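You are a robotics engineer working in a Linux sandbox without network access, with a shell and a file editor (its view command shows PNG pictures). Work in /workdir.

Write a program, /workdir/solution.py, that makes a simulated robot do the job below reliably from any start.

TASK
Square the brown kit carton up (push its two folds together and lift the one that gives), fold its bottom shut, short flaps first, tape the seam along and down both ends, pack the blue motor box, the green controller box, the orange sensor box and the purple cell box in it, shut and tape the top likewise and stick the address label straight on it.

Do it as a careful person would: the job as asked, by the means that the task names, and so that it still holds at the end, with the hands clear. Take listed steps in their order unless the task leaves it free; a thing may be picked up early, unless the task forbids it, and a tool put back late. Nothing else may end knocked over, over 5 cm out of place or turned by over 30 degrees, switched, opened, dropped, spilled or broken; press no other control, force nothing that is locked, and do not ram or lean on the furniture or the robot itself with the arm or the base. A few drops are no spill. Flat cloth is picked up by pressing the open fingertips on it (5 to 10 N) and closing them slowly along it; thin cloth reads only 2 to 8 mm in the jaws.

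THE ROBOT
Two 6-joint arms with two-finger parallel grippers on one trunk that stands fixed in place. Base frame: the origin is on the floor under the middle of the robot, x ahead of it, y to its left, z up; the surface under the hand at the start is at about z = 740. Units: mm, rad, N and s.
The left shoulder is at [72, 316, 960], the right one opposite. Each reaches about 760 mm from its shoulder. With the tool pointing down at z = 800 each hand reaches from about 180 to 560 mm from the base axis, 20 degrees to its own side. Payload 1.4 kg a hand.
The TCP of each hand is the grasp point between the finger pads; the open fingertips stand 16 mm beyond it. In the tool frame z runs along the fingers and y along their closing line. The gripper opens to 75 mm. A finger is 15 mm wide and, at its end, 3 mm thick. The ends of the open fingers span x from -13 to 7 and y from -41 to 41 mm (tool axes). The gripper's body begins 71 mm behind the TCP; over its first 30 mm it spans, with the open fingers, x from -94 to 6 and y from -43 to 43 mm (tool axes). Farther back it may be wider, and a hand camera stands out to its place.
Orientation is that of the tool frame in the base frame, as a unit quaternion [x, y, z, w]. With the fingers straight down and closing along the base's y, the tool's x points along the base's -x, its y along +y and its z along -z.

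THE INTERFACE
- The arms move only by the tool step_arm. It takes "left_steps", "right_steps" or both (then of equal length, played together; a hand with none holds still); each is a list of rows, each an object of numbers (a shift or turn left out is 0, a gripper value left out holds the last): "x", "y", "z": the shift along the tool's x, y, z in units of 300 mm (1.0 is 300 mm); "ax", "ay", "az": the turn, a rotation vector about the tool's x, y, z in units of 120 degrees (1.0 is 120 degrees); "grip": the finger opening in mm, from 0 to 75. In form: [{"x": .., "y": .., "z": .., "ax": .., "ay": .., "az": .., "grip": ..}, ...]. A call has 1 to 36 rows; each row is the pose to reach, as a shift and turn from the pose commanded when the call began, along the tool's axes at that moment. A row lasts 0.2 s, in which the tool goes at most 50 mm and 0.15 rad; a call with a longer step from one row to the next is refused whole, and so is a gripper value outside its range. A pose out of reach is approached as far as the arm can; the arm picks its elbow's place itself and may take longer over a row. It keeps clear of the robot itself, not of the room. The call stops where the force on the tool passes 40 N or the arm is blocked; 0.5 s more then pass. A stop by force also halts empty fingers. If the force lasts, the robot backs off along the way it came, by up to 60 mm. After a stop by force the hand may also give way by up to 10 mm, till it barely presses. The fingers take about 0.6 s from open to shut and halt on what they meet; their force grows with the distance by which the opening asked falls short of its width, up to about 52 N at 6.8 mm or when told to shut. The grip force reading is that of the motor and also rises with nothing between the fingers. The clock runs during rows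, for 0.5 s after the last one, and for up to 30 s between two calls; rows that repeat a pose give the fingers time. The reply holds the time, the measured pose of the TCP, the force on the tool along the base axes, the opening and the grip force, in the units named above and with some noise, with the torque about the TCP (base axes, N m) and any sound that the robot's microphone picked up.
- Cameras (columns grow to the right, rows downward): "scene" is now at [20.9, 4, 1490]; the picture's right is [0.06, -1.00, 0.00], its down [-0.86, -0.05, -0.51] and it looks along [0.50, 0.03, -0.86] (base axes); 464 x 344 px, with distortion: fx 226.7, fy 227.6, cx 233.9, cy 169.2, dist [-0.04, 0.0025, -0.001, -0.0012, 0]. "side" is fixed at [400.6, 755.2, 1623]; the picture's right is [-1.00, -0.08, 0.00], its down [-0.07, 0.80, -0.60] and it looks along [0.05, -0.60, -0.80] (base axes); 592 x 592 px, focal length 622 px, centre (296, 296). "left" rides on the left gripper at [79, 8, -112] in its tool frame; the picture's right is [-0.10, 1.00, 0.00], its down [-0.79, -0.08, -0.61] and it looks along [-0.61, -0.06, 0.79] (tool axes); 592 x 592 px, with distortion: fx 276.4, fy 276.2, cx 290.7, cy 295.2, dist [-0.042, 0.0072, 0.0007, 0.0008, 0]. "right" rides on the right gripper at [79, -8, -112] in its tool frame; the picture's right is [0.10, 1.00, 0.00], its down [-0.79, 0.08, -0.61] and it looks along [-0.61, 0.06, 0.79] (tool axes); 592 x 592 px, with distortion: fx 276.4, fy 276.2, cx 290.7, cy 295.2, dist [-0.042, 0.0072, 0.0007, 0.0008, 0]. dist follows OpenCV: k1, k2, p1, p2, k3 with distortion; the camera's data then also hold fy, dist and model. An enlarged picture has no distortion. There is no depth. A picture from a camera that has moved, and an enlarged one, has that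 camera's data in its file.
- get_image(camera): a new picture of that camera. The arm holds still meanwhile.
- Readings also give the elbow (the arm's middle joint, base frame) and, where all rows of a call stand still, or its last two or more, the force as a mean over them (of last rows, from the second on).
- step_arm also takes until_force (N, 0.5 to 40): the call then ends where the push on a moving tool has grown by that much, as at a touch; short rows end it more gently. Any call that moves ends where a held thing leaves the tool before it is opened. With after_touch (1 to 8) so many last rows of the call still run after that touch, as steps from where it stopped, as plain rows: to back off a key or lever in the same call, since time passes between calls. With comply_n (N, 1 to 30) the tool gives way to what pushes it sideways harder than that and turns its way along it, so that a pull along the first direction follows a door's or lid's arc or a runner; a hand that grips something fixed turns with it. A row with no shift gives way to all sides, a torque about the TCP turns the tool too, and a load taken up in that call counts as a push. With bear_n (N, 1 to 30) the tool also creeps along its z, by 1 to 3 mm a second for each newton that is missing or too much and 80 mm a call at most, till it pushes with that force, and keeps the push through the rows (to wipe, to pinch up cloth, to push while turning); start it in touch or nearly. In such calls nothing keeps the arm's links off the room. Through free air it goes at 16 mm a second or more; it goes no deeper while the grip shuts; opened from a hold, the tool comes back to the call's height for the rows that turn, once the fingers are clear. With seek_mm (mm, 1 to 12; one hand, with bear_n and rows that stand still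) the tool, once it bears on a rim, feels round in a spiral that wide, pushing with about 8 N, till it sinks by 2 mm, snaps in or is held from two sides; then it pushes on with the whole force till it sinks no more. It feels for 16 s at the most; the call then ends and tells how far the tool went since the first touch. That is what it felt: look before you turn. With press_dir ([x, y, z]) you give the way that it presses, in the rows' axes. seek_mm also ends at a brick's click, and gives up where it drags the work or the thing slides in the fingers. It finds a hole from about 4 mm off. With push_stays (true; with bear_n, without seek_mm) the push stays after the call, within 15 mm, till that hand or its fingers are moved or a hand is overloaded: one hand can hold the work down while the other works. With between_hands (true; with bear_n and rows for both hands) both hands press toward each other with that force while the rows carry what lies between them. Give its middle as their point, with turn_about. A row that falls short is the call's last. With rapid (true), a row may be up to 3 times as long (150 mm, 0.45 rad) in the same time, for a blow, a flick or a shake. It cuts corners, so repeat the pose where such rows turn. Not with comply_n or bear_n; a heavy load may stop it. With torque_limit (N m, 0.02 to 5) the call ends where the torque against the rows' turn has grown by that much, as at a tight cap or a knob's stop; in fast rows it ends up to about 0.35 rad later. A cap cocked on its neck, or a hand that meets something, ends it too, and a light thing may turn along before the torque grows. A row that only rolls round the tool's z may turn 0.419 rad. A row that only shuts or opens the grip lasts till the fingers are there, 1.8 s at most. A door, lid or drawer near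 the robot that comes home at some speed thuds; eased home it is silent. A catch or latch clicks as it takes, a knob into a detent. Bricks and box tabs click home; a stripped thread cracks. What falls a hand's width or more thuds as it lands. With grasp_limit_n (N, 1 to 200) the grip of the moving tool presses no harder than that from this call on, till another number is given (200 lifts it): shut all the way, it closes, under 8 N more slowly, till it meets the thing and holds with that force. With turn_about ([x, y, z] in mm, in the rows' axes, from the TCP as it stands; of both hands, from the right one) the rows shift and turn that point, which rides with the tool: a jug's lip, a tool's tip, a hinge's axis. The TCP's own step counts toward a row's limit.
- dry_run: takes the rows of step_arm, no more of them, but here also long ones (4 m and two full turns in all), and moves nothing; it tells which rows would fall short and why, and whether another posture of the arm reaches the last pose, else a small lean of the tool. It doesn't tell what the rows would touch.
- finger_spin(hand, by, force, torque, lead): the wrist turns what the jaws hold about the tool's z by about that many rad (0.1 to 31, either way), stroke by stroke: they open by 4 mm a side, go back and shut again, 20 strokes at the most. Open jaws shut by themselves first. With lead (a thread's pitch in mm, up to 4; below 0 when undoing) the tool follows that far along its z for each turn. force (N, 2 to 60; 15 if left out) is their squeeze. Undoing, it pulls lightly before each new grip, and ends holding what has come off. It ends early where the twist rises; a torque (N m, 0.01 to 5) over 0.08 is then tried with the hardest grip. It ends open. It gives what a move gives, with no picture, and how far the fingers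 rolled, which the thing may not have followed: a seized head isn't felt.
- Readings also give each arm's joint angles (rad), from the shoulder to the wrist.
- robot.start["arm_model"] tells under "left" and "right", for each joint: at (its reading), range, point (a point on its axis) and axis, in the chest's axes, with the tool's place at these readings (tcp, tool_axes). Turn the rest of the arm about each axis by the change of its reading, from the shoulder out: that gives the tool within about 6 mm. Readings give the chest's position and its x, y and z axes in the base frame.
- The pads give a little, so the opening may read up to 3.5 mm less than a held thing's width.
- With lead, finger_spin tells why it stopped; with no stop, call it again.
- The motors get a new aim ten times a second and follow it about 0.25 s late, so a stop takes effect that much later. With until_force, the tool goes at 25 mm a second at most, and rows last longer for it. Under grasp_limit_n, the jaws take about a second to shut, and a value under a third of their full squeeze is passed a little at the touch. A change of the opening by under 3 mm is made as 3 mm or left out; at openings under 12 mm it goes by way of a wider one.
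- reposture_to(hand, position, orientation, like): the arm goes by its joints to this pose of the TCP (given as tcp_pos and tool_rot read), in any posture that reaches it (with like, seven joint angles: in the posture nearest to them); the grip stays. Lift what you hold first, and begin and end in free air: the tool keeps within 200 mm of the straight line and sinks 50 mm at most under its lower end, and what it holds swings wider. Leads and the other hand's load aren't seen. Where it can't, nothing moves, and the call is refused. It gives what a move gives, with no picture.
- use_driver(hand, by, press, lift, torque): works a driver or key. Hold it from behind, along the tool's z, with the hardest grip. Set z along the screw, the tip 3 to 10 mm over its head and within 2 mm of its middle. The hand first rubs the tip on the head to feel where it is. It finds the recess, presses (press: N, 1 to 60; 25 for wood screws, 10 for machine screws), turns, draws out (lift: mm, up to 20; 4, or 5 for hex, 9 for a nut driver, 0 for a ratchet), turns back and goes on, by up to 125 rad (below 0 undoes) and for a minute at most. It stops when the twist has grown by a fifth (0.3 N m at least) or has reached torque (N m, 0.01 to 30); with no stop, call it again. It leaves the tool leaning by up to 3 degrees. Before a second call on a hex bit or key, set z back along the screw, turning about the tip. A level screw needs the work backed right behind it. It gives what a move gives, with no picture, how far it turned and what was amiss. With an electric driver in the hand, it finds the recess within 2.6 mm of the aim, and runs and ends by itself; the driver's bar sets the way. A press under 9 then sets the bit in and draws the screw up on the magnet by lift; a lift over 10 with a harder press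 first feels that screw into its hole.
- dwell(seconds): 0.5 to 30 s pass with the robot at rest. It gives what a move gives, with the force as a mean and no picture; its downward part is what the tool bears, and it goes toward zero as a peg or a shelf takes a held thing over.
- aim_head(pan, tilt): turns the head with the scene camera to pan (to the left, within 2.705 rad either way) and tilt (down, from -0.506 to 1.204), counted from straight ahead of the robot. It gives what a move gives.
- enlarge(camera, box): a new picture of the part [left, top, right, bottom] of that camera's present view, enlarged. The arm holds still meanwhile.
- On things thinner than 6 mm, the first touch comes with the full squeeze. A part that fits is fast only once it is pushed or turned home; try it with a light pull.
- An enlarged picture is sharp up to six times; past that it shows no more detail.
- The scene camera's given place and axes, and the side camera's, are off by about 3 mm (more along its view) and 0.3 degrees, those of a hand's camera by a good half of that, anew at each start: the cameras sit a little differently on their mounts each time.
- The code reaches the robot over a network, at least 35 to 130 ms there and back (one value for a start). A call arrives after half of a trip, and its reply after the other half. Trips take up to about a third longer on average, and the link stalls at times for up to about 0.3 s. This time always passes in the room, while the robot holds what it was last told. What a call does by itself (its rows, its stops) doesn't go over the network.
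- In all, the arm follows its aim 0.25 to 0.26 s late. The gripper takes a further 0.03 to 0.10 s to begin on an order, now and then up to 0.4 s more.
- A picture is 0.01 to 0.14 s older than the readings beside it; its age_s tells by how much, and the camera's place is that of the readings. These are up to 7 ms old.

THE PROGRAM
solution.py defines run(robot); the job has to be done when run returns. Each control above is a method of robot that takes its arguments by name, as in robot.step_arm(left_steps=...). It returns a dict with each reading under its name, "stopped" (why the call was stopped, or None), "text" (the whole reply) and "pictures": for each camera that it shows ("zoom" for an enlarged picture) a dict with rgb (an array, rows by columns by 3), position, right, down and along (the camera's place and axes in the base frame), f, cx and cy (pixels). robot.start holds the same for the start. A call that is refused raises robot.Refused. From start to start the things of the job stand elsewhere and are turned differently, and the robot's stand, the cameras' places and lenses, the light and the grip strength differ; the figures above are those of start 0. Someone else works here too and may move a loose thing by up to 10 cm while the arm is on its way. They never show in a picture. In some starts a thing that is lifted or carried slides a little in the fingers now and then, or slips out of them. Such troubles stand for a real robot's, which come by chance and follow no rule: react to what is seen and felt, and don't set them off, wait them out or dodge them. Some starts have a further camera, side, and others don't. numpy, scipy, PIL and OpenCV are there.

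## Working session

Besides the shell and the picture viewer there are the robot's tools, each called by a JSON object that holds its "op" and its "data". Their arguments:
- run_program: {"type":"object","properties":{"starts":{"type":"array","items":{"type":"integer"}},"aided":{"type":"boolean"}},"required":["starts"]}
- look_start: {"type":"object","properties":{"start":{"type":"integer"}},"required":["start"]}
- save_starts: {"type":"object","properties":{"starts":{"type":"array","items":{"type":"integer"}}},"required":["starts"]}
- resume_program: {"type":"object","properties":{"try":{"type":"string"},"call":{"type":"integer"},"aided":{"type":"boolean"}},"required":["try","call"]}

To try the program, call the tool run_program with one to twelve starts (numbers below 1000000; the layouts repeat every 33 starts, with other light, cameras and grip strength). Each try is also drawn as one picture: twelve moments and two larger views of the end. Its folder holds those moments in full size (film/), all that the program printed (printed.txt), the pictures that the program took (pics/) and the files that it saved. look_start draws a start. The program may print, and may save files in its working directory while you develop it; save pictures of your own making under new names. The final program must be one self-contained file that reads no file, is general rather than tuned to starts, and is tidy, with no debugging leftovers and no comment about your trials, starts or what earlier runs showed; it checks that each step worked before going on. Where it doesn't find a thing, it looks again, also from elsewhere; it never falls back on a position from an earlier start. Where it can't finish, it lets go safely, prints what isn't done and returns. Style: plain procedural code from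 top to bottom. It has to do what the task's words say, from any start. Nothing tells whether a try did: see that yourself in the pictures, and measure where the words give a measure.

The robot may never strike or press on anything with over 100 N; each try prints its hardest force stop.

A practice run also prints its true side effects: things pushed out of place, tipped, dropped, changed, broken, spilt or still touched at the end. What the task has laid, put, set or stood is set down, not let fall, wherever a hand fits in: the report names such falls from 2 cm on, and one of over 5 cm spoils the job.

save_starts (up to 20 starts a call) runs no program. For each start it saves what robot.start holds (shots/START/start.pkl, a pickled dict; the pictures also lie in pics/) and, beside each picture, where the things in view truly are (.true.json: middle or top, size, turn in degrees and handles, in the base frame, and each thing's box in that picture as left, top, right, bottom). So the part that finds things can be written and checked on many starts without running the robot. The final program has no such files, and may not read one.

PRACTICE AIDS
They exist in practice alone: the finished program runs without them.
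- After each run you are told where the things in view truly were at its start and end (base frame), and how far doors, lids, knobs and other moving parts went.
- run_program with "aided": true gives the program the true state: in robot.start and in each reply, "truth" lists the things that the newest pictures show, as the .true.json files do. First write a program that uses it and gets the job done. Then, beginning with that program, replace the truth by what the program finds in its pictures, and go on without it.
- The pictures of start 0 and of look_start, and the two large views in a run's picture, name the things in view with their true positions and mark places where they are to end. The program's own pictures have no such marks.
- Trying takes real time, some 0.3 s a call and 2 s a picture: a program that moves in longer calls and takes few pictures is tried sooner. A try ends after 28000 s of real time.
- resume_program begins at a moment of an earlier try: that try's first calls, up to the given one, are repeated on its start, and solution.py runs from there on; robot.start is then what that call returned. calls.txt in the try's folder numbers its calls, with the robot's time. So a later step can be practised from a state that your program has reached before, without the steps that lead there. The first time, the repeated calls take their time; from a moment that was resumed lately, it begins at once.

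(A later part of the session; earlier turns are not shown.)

```bash
cd /workdir; ls runs | tail -14; for s in 299 302 306; do echo == $s; tail -n 40 runs/099_start$s/out.txt | cut -c1-220; done
```

```text
097_start293
098_start293
099_start297
099_start299
099_start301
099_start302
099_start303
099_start306
099_start307
099_start308
099_start320
099_start321
099_start324
099_start326
== 299
[299] in l tip [400.   33.5 761.2] off [ 6.1 -6.2 13.5] roff [-1.3 -0.9  0.1] F [ 0.3 -0.4  3.2] w 53.1 m 0.19 
[300] in carton ([483.0, 1.0, 792.0], -107.0, 90) bbf=90.2 bw=92.6 fbf=90.3 ftf=1.4 lbf=90.0 ltf=1.3 lw=87.4 rw=87.4
[('blue ', [462.0, 28.0, 760.0], -17.0, 4), ('green', [407.0, 54.0, 758.0], -18.0, 4), ('orang', [495.0, 324.0, 760.0], -97.0, 0), ('purpl', [492.0, 224.0, 759.0], -86.0, 0)] [402.6  60.8 759.6   1. ]
== mark green call 303 t 464.5
[305] SEEN upright [ 404.9   19.6 -106.6   87.6] share 0.73 
pick orange 0 -8 0 1 7.189327403055472
[307] SEEN orange [489.7 326.1  -6.4] ([495.0, 324.0, 760.0], -97.0, 0)
[309] at l tip [507.2 324.7 755.7] off [-0.6 -1.9  1.9] roff [-0.4 -0.5 -0. ] F [-9.3 -0.8  1.6] w 75.0 m 0.14 
[310] gripped l tip [507.8 326.5 754.3] off [ 0.  -0.1  0.4] roff [-0.1 -0.2 -0. ] F [ 8.6  0.1 -1.1] w 43.8 m 0.14 
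[312] lifted carton ([482.0, 1.0, 792.0], -107.0, 90) bw=92.6 fbf=90.3 ftf=1.4 lbf=90.0 ltf=1.3 lw=87.4
[314] stayed [ 0.6  0.   0.1 -0. ] 0.85 was [ 0.5  0.  -0.  -0.1] 0.85
[316] entering l tip [425.1  -6.9 861.1] off [ 2.8 -2.5  6.8] roff [-0.7 -1.   0. ] F [1.4 0.9 1.5] w 43.8 m 0.21 
high 8.482845884798849
[320] in l tip [443.1 -29.1 775.4] off [ 6.7 -7.3 20. ] roff [-2.1 -1.6 -0.5] F [-3.8  2.9  5.6] w 43.8 m 0.20 
[321] in carton ([482.0, 1.0, 792.0], -106.0, 90) bbf=90.2 bw=92.6 fbf=90.3 ftf=1.4 lbf=90.0 lw=87.4 rw=87.4
[('blue ', [461.0, 27.0, 760.0], -15.0, 4), ('green', [409.0, 52.0, 758.0], -17.0, 4), ('orang', [445.0, -48.0, 759.0], -19.0, 0), ('purpl', [492.0, 224.0, 759.0], -86.0, 0)] [433.9 -38.1 770.4   1. ]
== mark orange call 324 t 498.6
[326] SEEN upright [ 408.5   16.8 -105.9   87.7] share 0.71 
pick purple 180 -8 0 1 5.189327403055472
[328] SEEN purple [488.6 225.4   4.5] ([492.0, 224.0, 759.0], -86.0, 0)
[331] at l tip [508.8 227.3 755.6] off [ 1.7 -3.1  1.6] roff [-0.2 -0.5  0. ] F [-3.5  0.7  0.4] w 74.7 m 0.12 
[332] gripped l tip [508.4 227.8 754.6] off [ 1.3 -2.5  0.5] roff [-0.2 -0.1 -0.1] F [0.9 0.1 1.4] w 39.6 m 0.12 
[334] lifted carton ([486.0, 0.0, 792.0], -106.0, 90) bbf=90.2 bw=92.6 fbf=90.3 ftf=1.4 lbf=90.0 ltf=1.3 lw=87.4
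[340] SEEN purple [ 606.2  213.2 -172.5] ([597.0, 212.0, 759.0], -85.0, 180)
pick purple 0 -24 21 1 -67.04126794347458
I have to stop: the purple box is out of reach. Not done: pack the four boxes; fold and tape its top; put the tape gun back; stick the label on.
Traceback (most recent call last):
  File "solution.py", line 2271, in work
    step(); mark(f'step{k}')
    ~~~~^^
  File "solution.py", line 2097, in pack
    if pack_box(name):
       ~~~~~~~~^^^^^^
  File "solution.py", line 2070, in pack_box
    if not pick_box(name):
           ~~~~~~~~^^^^^^
  File "solution.py", line 2033, in pick_box
    raise Trouble(f"the {name} box is out of reach")
<run_path>.Trouble: the purple box is out of reach

== 302
[186] touch r tip [ 418.8 -209.   780.7] off [-1.7 -2.8 -1.8] roff [-0.4  0.4 -0.4] F [-1.2 -0.4  0.3] w 0.0 m 0.88 
start 17.961483023294758 hinge 102.7803495188668 739.4521384490395 stop -119.4124468927661 743.4975956041428
[187] arc[(25, 17)] -57.1 r tip [ 407.5 -146.6  817.4] off [-0.8 -3.9 -3.9] roff [-0.3  1.  -0.1] F [-2.6 -1.4 -1. ] w 0.0 m 0.69 
[188] arc[(45, 10)] -51.3 r tip [ 413.8 -144.1  845.2] off [-0.9 -4.  -3. ] roff [-0.2  0.6 -0.3] F [-4.1 -0.9 -0.7] w 0.0 m 0.80 
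[189] arc[(92, 5)] -111.2 r tip [422.4 -59.2 884.3] off [ 2.  -9.4  3. ] roff [-0.7  0.1 -0.4] F [-3.5 -2.5  0.6] w 0.0 m 0.75 
[194] SEEN lying [435.2 -20.9 -88.6  17.6] share 0.92 
slide till [435.2 -20.9 -88.6  17.6] [445.  -61.5 -90.   17.6] 25.0
tips lying [435.2 -20.9 -88.6  17.6] [445.  -61.5 -90.   17.6] {'left': (np.float64(25.0), (0, 0, -40)), 'right': (np.float64(25.0), (0, 0, -40))}
[196] stayed [-0.6 -0.4 -0.4  0. ] 0.96 was [-0.3 -0.5 -0.2  0. ] 0.93
[198] slid l tip [413.   83.6 751.8] off [-3.4  8.1 16.7] roff [0.7 1.  0. ] F [-3.2  4.   7.2] w 0.0 m 0.73 
[198] slid r tip [412.5 -97.  755.3] off [ 5.4 25.6 21. ] roff [ 5.5 -1.2 -0.2] F [1.8 3.5 7. ] w 0.0 m 0.79 
[199] slid carton ([443.0, 15.0, 742.0], -90.0, 0) bw=178.0 lw=2.0 rw=2.0
lags {'left': array([ 2.4, -3.6, -0. ]), 'right': array([ 1.9, -3.6, -0. ])}
lags {'left': array([ 2.4, -3.6, -0. ]), 'right': array([ 1.9, -3.6, -0. ])}
lags {'left': array([ 2.4, -3.6, -0. ]), 'right': array([ 1.9, -3.6, -0. ])}
[204] SEEN lying [442.9 -58.9 -90.3   5. ] share 0.97 
[206] stayed [-0.1  0.3 -0.1 -0. ] 1.00 was [ 0.   0.1  0.  -0.1] 0.95
[210] touch l tip [447.  133.2 743.5] off [ 36.8 -42.2  65.5] roff [-13.9  -4.4   2.1] F [-0.2 -1.6 18.7] w 0.0 m 0.85 
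[210] touch r tip [ 444.  -245.6  744.5] off [  4.6 -20.4  19.7] roff [-0.8  0.2 -2.3] F [ 0.9 -8.2  9.8] w 0.0 m 0.75 
start 0.0 hinge 111.36375925353015 744.5452585482835 stop -117.15909724359372 743.5544664109477
[211] arc[(4.5, 32)] -103.6 r tip [ 411.8 -126.   808. ] off [ 0.3 -2.1 -9.7] roff [-1.9 -0.8  0.7] F [ 3.4 -1.3 -2.1] w 0.0 m 0.44 
[215] SEEN lying [425.5 -32.5 -91.1  18.5] share 0.94 
slide till [425.5 -32.5 -91.1  18.5] [445.  -61.1 -90.   18.5] 25.0
[217] stayed [-0.1  0.1 -0.   0. ] 0.97 was [ 0.  0.  0. -0.] 0.94
[221] touch l tip [431.3 154.9 743.6] off [ 30.2 -41.1  61.2] roff [-13.5  -3.3   2.3] F [ 2.  -0.7 17.6] w 0.0 m 0.93 
[221] touch r tip [ 421.3 -208.1  783.2] off [-0.2 -4.6 -1.4] roff [-0.6  0.4 -0.3] F [ 4.9 -0.6 -1.4] w 0.0 m 0.87 
start 18.486208822870946 hinge 104.49470121732627 740.5921836582203 stop -117.76441285873315 743.0602225334785
[222] arc[(25, 17)] -56.2 r tip [ 408.9 -144.9  818.2] off [-0.5 -3.1 -3.7] roff [-0.2  0.5 -0.2] F [-3.  -0.2 -1.1] w 0.0 m 0.69 
[223] arc[(45, 10)] -50.8 r tip [ 417.5 -142.1  845.3] off [ 1.4 -2.7 -3.8] roff [ 0.   0.5 -0.2] F [ 4.9 -0.5 -1.9] w 0.0 m 0.78 
[224] arc[(92, 5)] -110.3 r tip [420.4 -57.8 883.7] off [-0.7 -8.5  1.5] roff [-0.9  0.3 -0.6] F [ 0.4 -2.8  1.7] w 0.0 m 0.73 
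[229] SEEN lying [437.7 -17.8 -87.5  18. ] share 0.94 
I have to stop: the carton doesn't stay square. Not done: square the carton up; stand it bottom up; fold and tape its bottom; stand it upright; pack the four boxes; fold and tape its top; put the tape gun back; stick the
Traceback (most recent call last):
  File "solution.py", line 2271, in work
    step(); mark(f'step{k}')
    ~~~~^^
  File "solution.py", line 1362, in square_up
    raise Trouble("the carton doesn't stay square")
<run_path>.Trouble: the carton doesn't stay square

== 306
[398] 30 6.9 {'l': ([-3.0, 1.0], 0.5), 'r': ([3.0, 10.0], 0.5)} carton ([400.0, -115.0, 792.0], 161.0, 90) bbf=90.0 btf=31.7 bw=92.6 fbf=90.2 ftf=22.5 ltf=94.5 lw=87.5 rbf=89.8 rtf=88.3 rw=87.5
[399] 30 7.2 {'l': ([-3.0, 1.0], 0.6), 'r': ([2.0, 9.0], 1.2)} carton ([400.0, -115.0, 792.0], 161.0, 90) bbf=90.0 btf=32.2 bw=92.6 fbf=90.2 ftf=24.4 ltf=94.5 lw=87.5 rbf=89.8 rtf=88.3 rw=87.5
[400] 30 7.1 {'l': ([-3.0, 1.0], 0.7), 'r': ([1.0, 9.0], 1.8)} carton ([400.0, -115.0, 792.0], 161.0, 90) bbf=90.0 btf=32.3 bw=92.6 fbf=90.2 ftf=24.9 ltf=94.5 lw=87.5 rbf=89.8 rtf=88.3 rw=87.5
[401] 30 6.8 {'l': ([-4.0, 1.0], 0.8), 'r': ([1.0, 9.0], 2.4)} carton ([400.0, -115.0, 792.0], 161.0, 90) bbf=90.0 btf=32.7 bw=92.6 fbf=90.1 ftf=25.1 ltf=94.5 lw=87.5 rbf=89.8 rtf=88.3 rw=87.5
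[402] 43 6.5 {'l': ([4.0, 1.0], 0.5), 'r': ([1.0, 8.0], 0.5)} carton ([400.0, -115.0, 792.0], 161.0, 90) bbf=90.0 btf=39.7 bw=92.6 fbf=90.1 ftf=38.0 ltf=94.5 lw=87.5 rbf=89.8 rtf=88.5 rw=87.5
[403] 58 7.5 {'l': ([1.0, 1.0], 0.7), 'r': ([2.0, 6.0], 1.1)} carton ([400.0, -115.0, 792.0], 161.0, 90) bbf=90.0 btf=62.2 bw=92.6 fbf=90.1 ftf=56.7 ltf=94.5 lw=87.5 rbf=89.8 rtf=89.0 rw=87.5
[404] 74 8.8 {'l': ([-3.0, 2.0], 0.8), 'r': ([0.0, 4.0], 2.1)} carton ([400.0, -115.0, 792.0], 161.0, 90) bbf=90.0 btf=86.5 bw=92.6 fbf=90.1 ftf=80.9 ltf=94.5 lw=87.5 rbf=89.8 rtf=89.6 rw=87.5
[405] 90 9.3 {'l': ([10.0, 1.0], 0.9), 'r': ([9.0, -5.0], 3.0)} carton ([400.0, -115.0, 792.0], 161.0, 90) bbf=90.0 btf=90.3 bw=92.6 fbf=90.1 ftf=90.3 ltf=94.5 lw=87.4 rbf=89.8 rtf=90.1 rw=87.4
[407] both l tip [377.  -47.1 858.3] off [ 49.2 -49.2 102.8] roff [-16.9 -15.   -5. ] F [-2.7  4.5 22.1] w 0.0 m 0.75 
[407] both r tip [464.9 -75.3 855.5] off [59.4 38.2 71.5] roff [ 10.3 -15.2   2.3] F [-0.8  0.7 14.4] w 69.8 m 0.93 
tip -51.42864825151819 -22.36777468587056 7.324362152752997
== mark long1 call 408 t 662.1
[411] SEEN gun [ 330.7 -499.1   60.4] ([330.0, -505.0, 769.0], 60.0, 0)
[413] at gun r tip [ 318.2 -554.3  748.8] off [ 2.2 -0.2  3.9] roff [-0.3 -0.4  0. ] F [0.1 0.5 0.3] w 49.9 m 0.79 
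[414] gripped r tip [ 318.  -554.3  748.5] off [ 1.9 -0.2  3.6] roff [-0.4 -0.4 -0.3] F [ 0.9 -1.1 -1.1] w 21.8 m 0.79 
in hand [-0.7  1.2  0. ] 0.9917157270920388
in hand [-0.9  0.9 -1.6] 0.9857307010458877
in hand [ -3.2 -92.7 -48. ] 0.8528084373719712
tight route right -1000 20.546213812740575
I have to stop: the right hand can't reach [ 518. -250.  981.]. Not done: fold and tape its top; put the tape gun back; stick the label on.
5, in seal
    taken, first = lift_gun(shifted(gun_on(o, u, w, -END - 30, -20, 3), -60 * w))
                   ~~~~~~~~^^^^^^^^^^^^^^^^^^^^^^^^^^^^^^^^^^^^^^^^^^^^^^^^^^^^^^
  File "solution.py", line 1938, in lift_gun
    return_gun(hold)
    ~~~~~~~~~~^^^^^^
  File "solution.py", line 1918, in return_gun
    travel({"right": shifted(rest @ hold, 70 * Z)})
    ~~~~~~^^^^^^^^^^^^^^^^^^^^^^^^^^^^^^^^^^^^^^^^^
  File "solution.py", line 414, in travel
    stop = move(part, speed=380, turn=1.2, grips=grips, **options)
  File "solution.py", line 2308, in move
    out = _move(*a, **k)
  File "solution.py", line 277, in move
    row = {h: command_for(h, T) for h, T in aim.items()}
              ~~~~~~~~~~~^^^^^^
  File "solution.py", line 197, in command_for
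    raise Trouble(f"the {hand} hand can't reach {T[:3, 3].round()}")
<run_path>.Trouble: the right hand can't reach [ 518. -250.  981.]
```

```bash
cd /workdir; wc -l src/*.py; cat src/base.py
```

```text
   320 src/base.py
   126 src/cal.py
   176 src/carton.py
    96 src/clear.py
   168 src/dev.py
   157 src/flaps.py
   120 src/label.py
    51 src/main.py
   131 src/pack.py
   239 src/see.py
   207 src/square.py
   274 src/tape.py
   198 src/things.py
   180 src/turn.py
  2443 total
import itertools
import math
import numpy as np
import cv2
from scipy.spatial.transform import Rotation

HANDS = ("left", "right")
SIDE = {"left": 1.0, "right": -1.0}
TABLE = 740.0
X, Y, Z = np.eye(3)
S = {}


class Trouble(Exception):
    """A step that cannot be finished."""


# ---------------------------------------------------------------- geometry

def vec(*a):
    return np.array(a, float)


def unit(v):
    v = np.asarray(v, float)
    return v / np.linalg.norm(v)


def spin(w):
    """The rotation by a rotation vector in rad."""
    return cv2.Rodrigues(np.asarray(w, float))[0]


def rot(axis, deg):
    return spin(unit(axis) * math.radians(deg))


def rotvec(R):
    return Rotation.from_matrix(R).as_rotvec()


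def pose(p, R=np.eye(3)):
    T = np.eye(4)
    T[:3, :3] = R
    T[:3, 3] = p
    return T


def inv(T):
    return pose(-T[:3, :3].T @ T[:3, 3], T[:3, :3].T)


def at(T, p):
    return np.asarray(p, float) @ T[:3, :3].T + T[:3, 3]


def nudge(x):
    """A small change of pose from three shifts in mm and three turns in degrees."""
    return pose(x[:3], spin(np.radians(x[3:6])))


def shifted(T, d):
    return pose(T[:3, 3] + np.asarray(d, float), T[:3, :3])


def turned(T, point, axis, deg):
    R = rot(axis, deg)
    return pose(point + R @ (T[:3, 3] - point), R @ T[:3, :3])


def tool_axes(z, x):
    """Tool orientation with the fingers along z and the hand camera toward x."""
    z = unit(z)
    y = unit(np.cross(z, x))
    return np.column_stack([np.cross(y, z), y, z])


def blend(A, B, t):
    w = rotvec(A[:3, :3].T @ B[:3, :3])
    return pose(A[:3, 3] + t * (B[:3, 3] - A[:3, 3]), A[:3, :3] @ spin(w * t))


def gap(A, B):
    return np.linalg.norm(A[:3, 3] - B[:3, 3]), np.linalg.norm(rotvec(A[:3, :3].T @ B[:3, :3]))


# ---------------------------------------------------------------- kinematics

LOW = vec(-2.583, -1.536, 0.035, -1.536, 0.035, -2.059)
HIGH = vec(3.019, 2.059, 3.054, 1.536, 3.107, 2.059)
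WRIST = vec(-44.0, 0.0, -166.3)
UPPER, FORE, FORE_BEND, NECK = 264.0, math.hypot(60, 245), math.atan2(60, 245), 74.0
TIP = vec(-3.0, 0.0, 16.0)
STIFF = vec(80, 80, 80, 10, 11, 10)
FLEX = np.radians([0.06, 0.06, 0.06, 0.5, 0.5, 0.5])
WIND_UP, WIND_UP_PER_N = 34.0, 5.0
STAND = [(pose([-30, 0, 1100]), vec(32, 32, 400), 32), (pose([0, 0, 870]), vec(150, 420, 20)), (pose([140, 0, 858]), vec(25, 420, 27))]


def chain(hand, q):
    """Points and axes of the six joints, and the tool pose, for joint angles q."""
    s = SIDE[hand]
    points = np.array([[60, 0, 919], [80, 0, 960], [80, 0, 1224], [20, 0, 1469], [20, 0, 1543], [20, 0, 1543.0]])
    points[:, 1] = 300 * s
    axes = np.array([-s * Z, Y, Y, Y, -s * X, Y])
    T = pose([64, 133.7 * s, 1543], np.column_stack([X, s * Z, -s * Y]))
    for i in range(5, -1, -1):
        R = spin(axes[i] * q[i])
        points[i + 1:] = (points[i + 1:] - points[i]) @ R.T + points[i]
        axes[i + 1:] = axes[i + 1:] @ R.T
        T = pose(R @ (T[:3, 3] - points[i]) + points[i], R @ T[:3, :3])
    return points, axes, T


def joints_for(hand, T):
    """Joint angles for a tool pose and their least distance from a limit in rad (below 0: out of reach)."""
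    s = SIDE[hand]
    w = at(T, WRIST) - vec(60, 300 * s, 960)
    swing = math.atan2(w[1], w[0])
    c, n = math.cos(swing), math.sin(swing)
    R = np.array([[c, n, 0], [-n, c, 0], [0, 0, 1]]) @ T[:3, :3]
    z = R[:, 2]
    q5 = math.acos(max(-1, min(1, -s * z[1])))
    pitch = math.atan2(z[0], z[2])
    if pitch < -1.0:
        pitch += 2 * math.pi
    out = math.hypot(w[0], w[1]) - 20 - NECK * math.sin(pitch)
    up = w[2] - NECK * math.cos(pitch)
    d = math.hypot(out, up)
    bend = math.acos(max(-1, min(1, (d * d - UPPER ** 2 - FORE ** 2) / (2 * UPPER * FORE))))
    q2 = math.atan2(out, up) - math.atan2(FORE * math.sin(bend), UPPER + FORE * math.cos(bend))
    q3 = bend + FORE_BEND
    ref = vec(math.cos(pitch), 0, -math.sin(pitch))
    q6 = math.atan2(-s * np.cross(ref, R[:, 0]) @ z, ref @ R[:, 0])
    q = vec(-s * swing, q2, q3, pitch - q2 - q3, q5, q6)
    margin = min((q - LOW).min(), (HIGH - q).min(), (UPPER + FORE - d) / 150)
    return q, margin


def weight_torque(hand, q):
    """What the arm's own weight does to each joint, in N m."""
    points, axes, T = chain(hand, q)
    centres = np.vstack([points[1], (points[1:4] + points[2:5]) / 2, points[4], at(T, [-27, 0, -101])])
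    weights = vec(0, 13.7, 9.8, 4.4, 3.9, 7.2)
    total = np.cumsum(weights[::-1])[::-1]
    levers = np.cumsum((centres * weights[:, None])[::-1], 0)[::-1] - total[:, None] * points
    return (axes[:, 1] * levers[:, 0] - axes[:, 0] * levers[:, 1]) / 1000


def true_pose(hand, q, error=None):
    """Where the tool truly is at motor angles q; error holds the joints' zero errors and the arm's base error."""
    error = S["error"][hand] if error is None else error
    base = pose([60, 300 * SIDE[hand], 920])
    T = chain(hand, q + np.radians(error[:6]) + FLEX * weight_torque(hand, q))[2]
    return base @ nudge(error[6:12]) @ inv(base) @ T


def motor_joints(hand, T):
    """Motor angles that put the tool truly at T, and their least distance from a limit."""
    error = S["error"][hand]
    base = pose([60, 300 * SIDE[hand], 920])
    q, margin = joints_for(hand, base @ inv(nudge(error[6:12])) @ inv(base) @ T)
    q = q - np.radians(error[:6]) - FLEX * weight_torque(hand, q)
    straight = 1 - math.cos(max(0.0, q[2] - FORE_BEND) / 2)
    return q, min(margin, (q - LOW).min(), (HIGH - q).min(), straight * 3.4)


def reach_margin(hand, poses):
    return min(motor_joints(hand, T)[1] for T in poses)


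def tip_pose(point, R, tip=TIP):
    return pose(np.asarray(point, float) - R @ tip, R)


def give(hand, q, push, point):
    """How far each joint has to be wound up for the tool to exert push (N) at one of its points."""
    points, axes, T = chain(hand, q)
    return (axes * np.cross(at(T, point) - points, np.asarray(push, float))).sum(1) / 1000 * (1 / STIFF + FLEX)


def pressing(hand, T, push, point=TIP, most=175.0):
    """The pose to command so that the soft arm rests at T while it exerts push (N) at a point of the tool,
    or as much of it as the arm allows without taking itself for blocked."""
    q = motor_joints(hand, T)[0]
    wound = give(hand, q, push, point)
    aim = true_pose(hand, q + wound)
    far = np.linalg.norm(aim[:3, 3] - T[:3, 3]) + 1e-6
    share = min(most / far, WIND_UP / max(WIND_UP, far - WIND_UP_PER_N * np.linalg.norm(push)))
    return aim if share >= 1 else true_pose(hand, q + wound * share)


def command_for(hand, T):
    """The pose to send for the tool to come to T, making up for the weight of what the hand holds."""
    q, margin = motor_joints(hand, T)
    if margin < -0.08:
        raise Trouble(f"the {hand} hand can't reach {T[:3, 3].round()}")
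    if margin < 0: print('beyond reach',hand,T[:3,3],np.degrees(q))
    if hand in S["load"]:
        weight, point = S["load"][hand]
        q = q + give(hand, q, weight * Z, point)
    return chain(hand, np.clip(q, np.maximum(LOW + 0.005, (-9, -9, FORE_BEND + 0.15, -9, -9, -9)), HIGH - 0.005))[2]


# ---------------------------------------------------------------- moving

def begin(robot):
    S["robot"] = robot
    S["reply"] = robot.start
    S["error"] = {h: np.zeros(12) for h in HANDS}
    S["load"], S["held"], S["taken at"], S["places"], S["flaps"] = {}, {}, {}, {}, {}
    S["heard"], S["stopped"] = "", set()
    S["things"] = {"table": [(pose([600, 0, TABLE - 50]), vec(450, 900, 50))], "stand": STAND}
    S["sent"] = {h: read_pose(h) for h in HANDS}
    S["aim"] = {h: where(h) for h in HANDS}


def read_pose(hand):
    r = S["reply"]
    return pose(r[hand + "_tcp_pos"], Rotation.from_quat(r[hand + "_tool_rot"]).as_matrix())


def under_load(hand, q):
    """Motor angles q with the give of the links under what the hand is pressing on."""
    return q - FLEX * STIFF * (joints_for(hand, S["sent"][hand])[0] - q)


def where(hand):
    return true_pose(hand, under_load(hand, joints_for(hand, read_pose(hand))[0]))


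def force(hand):
    return np.array(S["reply"][hand + "_wrist_force"], float)


def width(hand):
    return S["reply"][hand + "_width"]


def call(name, **args):
    r = getattr(S["robot"], name)(**args)
    if "left_tcp_pos" in r:
        S["reply"] = r
    S["heard"] += "".join(line for line in r["text"].split("\n") if line.startswith("heard"))
    return r


def row_for(start, T, grip):
    D = inv(start) @ T
    row = dict(zip(("x", "y", "z"), map(float, D[:3, 3] / 300)))
    row.update(zip(("ax", "ay", "az"), map(float, rotvec(D[:3, :3]) / math.radians(120))))
    if grip is not None:
        row["grip"] = float(grip)
    return row


def move(paths, speed=200.0, turn=0.68, grips=None, hold=0, **options):
    """Takes the hands through their lists of poses together; tells why it stopped early, or None."""
    paths = {h: ([p] if isinstance(p, np.ndarray) and p.ndim == 2 else list(p)) for h, p in paths.items()}
    grips = grips or {}
    for h in grips:
        paths.setdefault(h, [S["aim"][h]])
    last = {h: S["aim"][h] for h in paths}
    aims = []
    for k in range(max(len(p) for p in paths.values())):
        goal = {h: p[min(k, len(p) - 1)] for h, p in paths.items()}
        gaps = [gap(last[h], goal[h]) for h in paths]
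        n = max(1, math.ceil(max(max(d / speed, a / turn) for d, a in gaps) / 0.2 - 1e-6))
        aims += [{h: blend(last[h], goal[h], (i + 1) / n) for h in paths} for i in range(n)]
        last = goal
    aims += [last] * hold
    rapid = speed > 225 or turn > 0.7
    if rapid:
        options["rapid"] = True
    rows, row_aims, last = [], [], S["sent"]
    for aim in aims:
        row = {h: command_for(h, T) for h, T in aim.items()}
        n = 1 + int(max(max(d / 48, a / 0.145) for d, a in (gap(last[h], row[h]) for h in row)) / (3 if rapid else 1))
        rows += [{h: blend(last[h], row[h], (i + 1) / n) for h in row} for i in range(n)]
        row_aims += [aim] * n
        last = row
    first = 0
    while first < len(rows):
        end = first + 1
        while end < min(len(rows), first + 36) and all(gap(S["sent"][h], T)[1] < 2.0 for h, T in rows[end].items()):
            end += 1
        steps = {h + "_steps": [row_for(S["sent"][h], row[h], grips.get(h)) for row in rows[first:end]] for h in paths}
        reply = call("step_arm", **steps, **options)
        if reply["stopped"] or "as far as the arm can" in reply["text"]:
            S["stopped"] = set(HANDS)
            for h in paths:
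                S["sent"][h] = read_pose(h)
                S["aim"][h] = where(h)
            return reply["stopped"] or "out of reach"
        S["sent"].update(rows[end - 1])
        S["aim"].update(row_aims[end - 1])
        first = end
    return None


def start_afresh(hand):
    """After a stop the commanded pose is known only roughly; an absolute move on the spot makes it known again."""
    r, T = S["reply"], read_pose(hand)
    try:
        call("reposture_to", hand=hand, position=r[hand + "_tcp_pos"], orientation=r[hand + "_tool_rot"], like=r[hand + "_joint angles"])
    except S["robot"].Refused:
        return
    S["sent"][hand] = T
    S["aim"][hand] = where(hand)
    S["stopped"].discard(hand)


def settle(goals, within=1.5, tries=2):
    """Makes up for the joints' friction till the fingertips are at their goals."""
    for _ in range(tries):
        off = {h: at(T, TIP) - at(where(h), TIP) for h, T in goals.items()}
        paths = {h: shifted(S["aim"][h], d * min(1.0, 8 / np.linalg.norm(d))) for h, d in off.items() if np.linalg.norm(d) > within}
        if not paths:
            return
        move(paths)
```

```bash
cd /workdir; cat src/pack.py; cat src/things.py
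```

```text
# ---------------------------------------------------------------- packing

# Two ways to fill the carton. For each box: where it goes along the carton (toward the hand's camera), in which row (1: away from
# the robot), how far from its middle it is held, and how far the hand leans away from its camera.
PLANS = ({"blue": (54, 1, -23, 13), "green": (-42, 1, 31, 0), "orange": (47, -1, -16, 13), "purple": (-31, -1, 20, 0)},
         {"blue": (-35, 1, 24, 0), "green": (-39, -1, 28, 0), "orange": (47, 1, -16, 13), "purple": (47, -1, -17, 13)})
FLOOR = TABLE + 2 * CARD


def box_hold(name, turn=0.0, lean=0.0, roll=0.0):
    """The tool's pose in the frame of a box that it holds across."""
    _, _, along, pitch = S["slots"][name]
    return pose(0 * Z, rot(Z, turn)) @ pose([along, 0, BOXES[name][0][2]], rot(X, roll) @ rot(Y, -pitch - lean) @ tool_axes(-Z, X))


def best_hold(name):
    """How easily a box can be taken where it lies, and the turn, lean and roll of the hand for that."""
    def ease(how):
        T = S["places"][name] @ box_hold(name, *how)
        return ease_of({"left": [T, shifted(T, 60 * Z)]}, 75, (name, "table"))

    tilts = sorted(itertools.product((0, -8, 8, -16, 16, -24, 24), (0, -7, 7, -14, 14, -21, 21)), key=lambda t: math.hypot(t[0], 1.5 * t[1]))
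    return easiest([(turn, *tilt) for tilt in tilts for turn in (0, 180)], ease, 5)


def leant(T, lean):
    """A pose of the left hand with the fingers turned so far away from the shoulder."""
    return pose(T[:3, 3], rot(np.cross(T[:3, 3] - (60, 300, 0), Z), lean) @ T[:3, :3])


def way_in(name, x, aside=0.0):
    """The tool's poses from over the carton down to a box's place. For the far row the hand leans away from the wall,
    so that the box lands on its inner edge; for the near row it stays upright, so that the wrist clears the far flap."""
    along, row, _, pitch = S["slots"][name]
    frame, half = pose([x[0], x[1], FLOOR], rot(Z, x[2])), BOXES[name][0]
    side = row * np.sign(frame[:3, 1] @ (frame[:3, 3] - (60, 300, 0)))
    along += aside * np.sign(along)
    across, slope = (74 - half[1], 25) if row > 0 else (42 - half[1] + aside, -3)
    edge = vec(0, -side * half[1], -half[2])
    last = pose(vec(along, side * across, 3) + edge * (1, 1, 0), rot(X, side * slope)) @ pose(-edge) @ box_hold(name)
    middle = shifted(last, vec(1.5 * pitch - 1.5, side * 0.8 * slope, 0) - last[:3, 3] * (1, 1, 0))
    way = []
    for up, most in ((185, 30), (140, 16), (95, 4)):
        choices = [leant(frame @ shifted(middle, up * Z), lean) for lean in np.linspace(0, most, 5)]
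        way.append(max(choices, key=lambda T: min(0.12, reach_margin("left", [T]))))
    return way + [frame @ T for T in (shifted(middle, 62 * Z), shifted(last, 42 * Z), last)]


def packing_ease(x):
    return min(120 * reach_margin("left", way_in(name, x)) for name in BOXES)


def pick_box(name):
    """Takes a box across with the left hand and lifts it; tells whether the hand holds it."""
    half, (score, how) = BOXES[name][0], best_hold(name)
    print('pick',name,*how,PLANS.index(S["slots"]),score)
    if score < -20:
        raise Trouble(f"the {name} box is out of reach")
    hold = box_hold(name, *how)
    travel({"left": shifted(S["places"][name] @ hold, 60 * Z), "right": PARK["right"]}, grips={"left": 75}, hold=1)
    if look_closely("left", name) > 18:
        return False
    T = S["places"][name] @ hold
    move({"left": [shifted(T, 30 * Z), T]}, speed=100)
    settle({"left": T}); show('at',['left'])
    if where("left")[2, 3] < T[2, 3] + 6:
        move({}, grips={"left": 0}, grasp_limit_n=18); show('gripped',['left'])
    if abs(width("left") - 2 * half[1]) > 6:
        move({}, grips={"left": 75})
        move({"left": shifted(T, 60 * Z)})
        return False
    del S["things"][name]
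    holding("left", inv(hold), np.pad(CORNERS * half, ((0, 0), (0, 1))), 0.8)
    move({"left": shifted(T, 60 * Z)}, speed=120); film('lifted',T[:3,3],300)
    return True


def lower_box(way):
    """Takes the held box down into the carton; tells whether it has come down to the floor."""
    move({"left": way[1:3]}, speed=100)
    settle({"left": way[2]}); show('entering',['left'])
    move({"left": way[3:5]}, speed=80)
    settle({"left": way[4]}, 2.5, 1)
    move({"left": shifted(way[5], S["aim"]["left"][:3, 3] - way[4][:3, 3])}, speed=80)
    print('high',where("left")[2, 3] - way[5][2, 3])
    if where("left")[2, 3] > way[5][2, 3] + 13:
        return False
    settle({"left": way[5]}, 2.5, 1); show('in',['left']); film('in',way[-1][:3,3]+60*Z,380)
    return True


def pack_box(name):
    """Puts a box into the carton, a little farther out if it lands on another; tells whether it is in."""
    thick = 2 * BOXES[name][0][1]
    if not pick_box(name):
        return False
    for aside in (0, 3, 6):
        for _ in range(3):
            way = way_in(name, S["carton"][1], aside)
            if width("left") < thick - 6 or travel({"left": way[0]}) or carton_stayed(4):
                break
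        packed = width("left") > thick - 6
        if not packed or lower_box(way) or aside == 6 or width("left") < thick - 6:
            break
        move({"left": way[-2::-1]}, speed=130)
    S["held"], S["load"] = {}, {}
    move({}, grips={"left": thick + 8})
    if packed:
        move({"left": way[-2::-1]}, speed=130); tipsnap('out','left',290,290); print([(n[:5],t['centre'],t['yaw'],t['tilt']) for n,t in truth().items() if n.endswith(' box')], way[-1]@inv(box_hold(name))[:,3])
    return packed


def pack():
    def ease(slots):
        S["slots"] = slots
        return min(min(score, 5) - abs(how[1]) / 2 for score, how in map(best_hold, BOXES))

    S["slots"] = easiest(PLANS, ease, -1)[1]
    for name in BOXES:
        for attempt in range(6):
            bring_carton(packing_ease, (400, 380, 420, 360, 440), (-105, -112, -120, -98))
            if pack_box(name):
                break
            if attempt or name not in S["things"]:
                find(name, round_about(S["places"][name], 250))
        else:
            raise Trouble(f"I can't get the {name} box into the carton")
        mark(name)
        find_carton()


# ---------------------------------------------------------------- finding the other things

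BOXES = {"blue": (vec(37.5, 25, 14), 241, 18), "green": (vec(42.5, 27, 11), 146, 17),
         "orange": (vec(30, 22.5, 12), 33, 10), "purple": (vec(31, 20, 11), 293, 18)}
BOARD = TABLE + 8
LABEL, FEEDER = vec(57, 38, 0), (pose([26, 0, -37.5]), vec(59, 60, 37.5))
ROLL = vec(-107, 58.5, 0)


def colours(pic):
    """Hue in degrees, strength of colour and brightness of each pixel."""
    rgb = cv2.GaussianBlur(np.asarray(pic["rgb"], np.float32), (0, 0), 0.7)
    a, b = ((rgb[..., k] - rgb[..., k + 1]) / (rgb.sum(2) + 40) for k in (0, 1))
    return np.degrees(np.arctan2(b, a)), np.hypot(a, b), rgb.mean(2)


def hued(pic, hue, spread, least=0.06):
    """1 where a picture has a hue, -1 where it has another, 0 where it is grey."""
    hues, strength, _ = colours(pic)
    return np.clip((spread - np.abs((hues - hue + 180) % 360 - 180)) / 3, -1, 1) * np.clip((strength - least) / 0.04 + 0.5, 0, 1)


def disc(centre, radius, heights):
    return np.array([centre + vec(radius * math.cos(a), radius * math.sin(a), z) for a in np.arange(24) * math.pi / 12 for z in heights])


def match(pic, guesses, parts, rise=0.0):
    """Shifts and turns poses in their plane, and with rise also out of it, till the parts (corners, likeness), painted in order,
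    cover what is most like them. Gives the best pose, and the pixels under the last part."""
    likeness = np.array([like for _, like in parts])
    canvas = np.zeros(likeness.shape[1:], np.uint8)

    def score(T):
        canvas[:] = 0
        for k, (corners, _) in enumerate(parts):
            cv2.fillConvexPoly(canvas, cv2.convexHull(np.int32(project(pic, pic["C"], at(T, corners)) * 8)), k + 1, shift=3)
        x, y, w, h = cv2.boundingRect(canvas)
        return sum(like[y:y + h, x:x + w][canvas[y:y + h, x:x + w] == k + 1].sum() for k, like in enumerate(likeness))

    def best_near(T):
        x = climb(lambda x: score(T @ pose(x[:3], rot(Z, x[3]))), np.zeros(4), (4, 4, rise, 6), 5)[0]
        return T @ pose(x[:3], rot(Z, x[3]))

    T = max(map(best_near, guesses), key=score)
    score(T)
    return T, canvas == len(parts)


def share_of(likeness, pixels):
    return likeness[pixels].sum() / max(1, pixels.sum())


def round_about(T, span):
    return T[0, 3] - span, T[0, 3] + span, T[1, 3] - span, T[1, 3] + span


def see_box(pic, area, name, hidden=(), floor=BOARD):
    """A box's pose (its middle, x along it) in an area of the table, or None."""
    half, hue, spread = BOXES[name]
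    hues, strength, light = colours(pic)
    if name == "orange":
        board = np.median(np.append(hues[(np.abs(hues - 62) < 16) & (np.abs(strength - 0.115) < 0.035) & (light > 90)], 55))
        hue = hue + np.interp(light, (60, 130), (-10, 0.6 * (board - 55)))
    like = hued(pic, hue, spread + np.interp(strength, (0.19, 0.25), (0, 10)), 0.05)
    like[silhouette(pic, [(T, size + 4) for T, size in hidden], 1)] = 0
    pale = np.clip((0.05 - strength) / 0.02, 0, 1) * np.clip(light / 120, 0, 1)
    T = find_shape(pic, np.maximum(like, 0) * (hues % 360 > 22) * np.clip(strength / 0.25, 0.3, 1), floor + half[2], oblong(half + 2), 55, range(0, 180, 15), area, 3.0)[0]
    wood = cv2.dilate(np.float32(like < -0.5), np.ones((41, 41)))
    T, inside = match(pic, [T @ pose(0 * Z, rot(Z, a)) for a in (0, 45, 90, 135)], [(CORNERS * half, like + 0.4 * pale * wood)])
    return T if share_of(np.maximum(like, -0.3), inside) > 0.15 else None


def see_gun(pic, area):
    """The tape gun's pose, from its red core and handle, or None."""
    red = hued(pic, 1, 10, 0.1)

    def shape(x, y):
        return np.minimum(np.hypot(x, y) - 37, oblong((66, 13))(x + 127, y + 25))

    T, score = find_shape(pic, np.maximum(red, 0), TABLE + 50, shape, 200, range(-90, 150, 5), area, 4.0, 12.0)
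    if score < 0.4:
        return None
    red -= 0.3 * (1 - np.abs(red)) * np.clip(colours(pic)[2] / 100, 0, 1)
    T, core = match(pic, [shifted(T, -21 * Z)], [(CORNERS * (64.5, 10, 15.5) + (-127.5, -25, 0), red), (disc(0 * Z, 36.5, [27.5]), red)])
    return T @ pose(-ROLL) if share_of(red, core) > 0.4 else None


def see_label(pic, area):
    """The pose of the label on its dark feeder, with x toward the feeder's back, or None."""
    _, strength, light = colours(pic)
    grey = (strength < 0.12) & ~pic["hidden"]
    view = plan_view(pic, light * grey, TABLE + 75, area, 4.0)
    white = np.clip((light / np.percentile(np.append(view[view > 60], 175), 70) - 0.8) / 0.15, -1, 1) * grey

    def shape(x, y):
        return np.where(x < -30, 100, oblong(LABEL)(x, y))

    T, score = find_shape(pic, np.minimum(white, 0.5), TABLE + 75, shape, 70, range(-60, 61, 5), area, 3.0, 18.0)
    T, paper = match(pic, [T], [(at(FEEDER[0], CORNERS * (FEEDER[1] - (4, 4, 0))), -white), (CORNERS * LABEL, white)])
    feeder = silhouette(pic, [(T @ FEEDER[0], FEEDER[1])], 1) & ~paper
    return T if score > 0.68 and share_of(white, paper) > 0.3 and share_of(white, feeder) < -0.5 else None


def gun_blocks(G):
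    """The tape gun: roller, roll, handle and side plate. G lies in the roller, with -x toward the handle."""
    return [(G, vec(12, 12, 26), 12), (G @ pose(ROLL), vec(55, 55, 29), 55), (G @ pose([-228, 33.5, 0]), vec(71, 11, 17)),
            (G @ pose([-50, 18, 0], rot(Z, -20)), vec(50, 22, 29))]


def it_is(name, T):
    """Notes where a thing lies, and gives that pose."""
    S["places"][name] = T
    S["things"][name] = gun_blocks(T) if name == "gun" else [(T, LABEL), (T @ FEEDER[0], FEEDER[1])] if name == "label" else [(T, BOXES[name][0])]
    return T


def see(name, pic, area):
    if name in BOXES:
        return see_box(pic, area, name, S["things"].get("carton", ()))
    return see_gun(pic, area) if name == "gun" else see_label(pic, area)


def find(name, area):
    """Looks for a thing in an area with the head's camera, then all over the table, then with the head turned."""
    hand = "left" if name in BOXES else "right"
    travel({hand: PARK[hand]})
    for pan, region in ((0.0, area), (0.0, (190, 720, -660, 660)), (0.35 * SIDE[hand], (190, 720, -660, 660))):
        if pan:
            call("aim_head", pan=pan, tilt=1.04)
            picture("scene")
        T = see(name, picture("scene", [[x, y, z] for x in region[:2] for y in region[2:] for z in (TABLE, TABLE + 75)]), region)
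        if T is not None:
            middle = T @ pose(ROLL - (35, 0, 0)) if name == "gun" else T
            T = see(name, picture("scene", at(middle, CORNERS * (170 if name == "gun" else 90, 90, 40))), round_about(middle, 170))
        if pan:
            call("aim_head", pan=0.0, tilt=1.04)
            picture("scene")
        if T is not None:
            report_thing(name, T)
            return it_is(name, T)
    raise Trouble(f"I can't find the {name}" + " box" * (name in BOXES))


def look_closely(hand, name):
    """Looks at a thing with the camera of the hand that hovers over it, or else with the head's; tells how far it is from where it was."""
    before = S["places"][name]
    middle = before @ pose(ROLL - (35, 0, 0)) if name == "gun" else before
    T = see(name, picture(hand), round_about(middle, 150))
    if T is None:
        T = find(name, round_about(middle, 200))
    report_thing(name, T)
    if name in BOXES and T[:3, 0] @ before[:3, 0] < 0:
        T = T @ pose(0 * Z, rot(Z, 180))
    return np.linalg.norm(at(it_is(name, T), 50 * np.eye(3)) - at(before, 50 * np.eye(3)), axis=1).max()


def find_table(pic):
    """Where the table's top begins, and where the white sheet leans at its back."""
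    area = (195, 860, -450, 450)
    things = [(T, half + 18) for T, half, *_ in blocks_but(("table", "stand"))]
    free = plan_view(pic, ~silhouette(pic, things, 1), TABLE, area, 3.0) > 0.9
    view = cv2.blur(plan_view(pic, pic["rgb"] * ~pic["hidden"][..., None], TABLE, area, 3.0), (3, 3))
    light = view.sum(2) + 1
    tint = view / light[..., None]
    bare = free & (tint[..., 0] < 0.36) & (light > 60)
    bare[:55] = bare[145:] = False
    tint, light = tint - np.median(tint[bare], 0), light / np.median(light[bare])

    def first(pixels, least, start):
        rows = np.convolve(pixels[start:].sum(1) > least, np.ones(8), "valid") == 8
        return area[0] + 3.0 * (start + (rows.argmax() if rows.any() else len(rows)))

    S["edge"] = first((np.abs(tint).max(2) < 0.025) & (light > 0.65), 30, 0)
    foot = first((free & (tint[..., 0] > 0.008) & (light > 0.95))[:, 70:], 14, int((S["edge"] + 320 - area[0]) / 3))
    S["things"]["easel"] = [(pose([foot, 0, TABLE], rot(Y, 33)) @ pose([20, 0, 150]), vec(20, 350, 160))]


def note_board():
    """The board that the boxes lie on, from their places."""
    places = np.array([S["places"][name] for name in BOXES])
    turn = np.angle(np.sum((places[:, 0, 0] + 1j * places[:, 1, 0]) ** 4), deg=True) / 4
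    S["things"]["board"] = [(on_table([*places[:, :2, 3].mean(0), turn]), vec(110, 110, BOARD - TABLE))]


def survey(flat):
    """Finds all the things round the flat carton."""
    carton_is("lying", [*table_numbers(flat @ pose([SHORT / 2, 0, 0])), 2])
    travel(PARK)
    find("gun", (250, 700, -560, -120))
    find("label", (300, 700, -640, -320))
    area = (200, 680, 100, 600)
    for name in ("purple", "green", "blue", "orange"):
        find(name, area)
        area = round_about(pose(np.mean([T[:3, 3] for name, T in S["places"].items() if name in BOXES], 0)), 200)
    note_board()
    find_table(picture("scene"))
```

```bash
cd /workdir; grep -n -E "^\[?(33[0-9]|34[0-9])" runs/099_start299/log.txt | head; sed -n '/\[332\]/,$p' runs/099_start299/log.txt | cut -c1-400 | head -60; ls runs/099_start299 | tail -20
```

```text
s0197_mid.png
s0206_down.png
s0209_off.png
s0227_li.png
s0229_tu.png
s0231_do.png
s0242_li.png
s0244_tu.png
s0246_do.png
s0269_lifted.png
s0278_in.png
s0281_outl.png
s0291_lifted.png
s0300_in.png
s0303_outl.png
s0312_lifted.png
s0321_in.png
s0324_outl.png
s0334_lifted.png
solution.py
```

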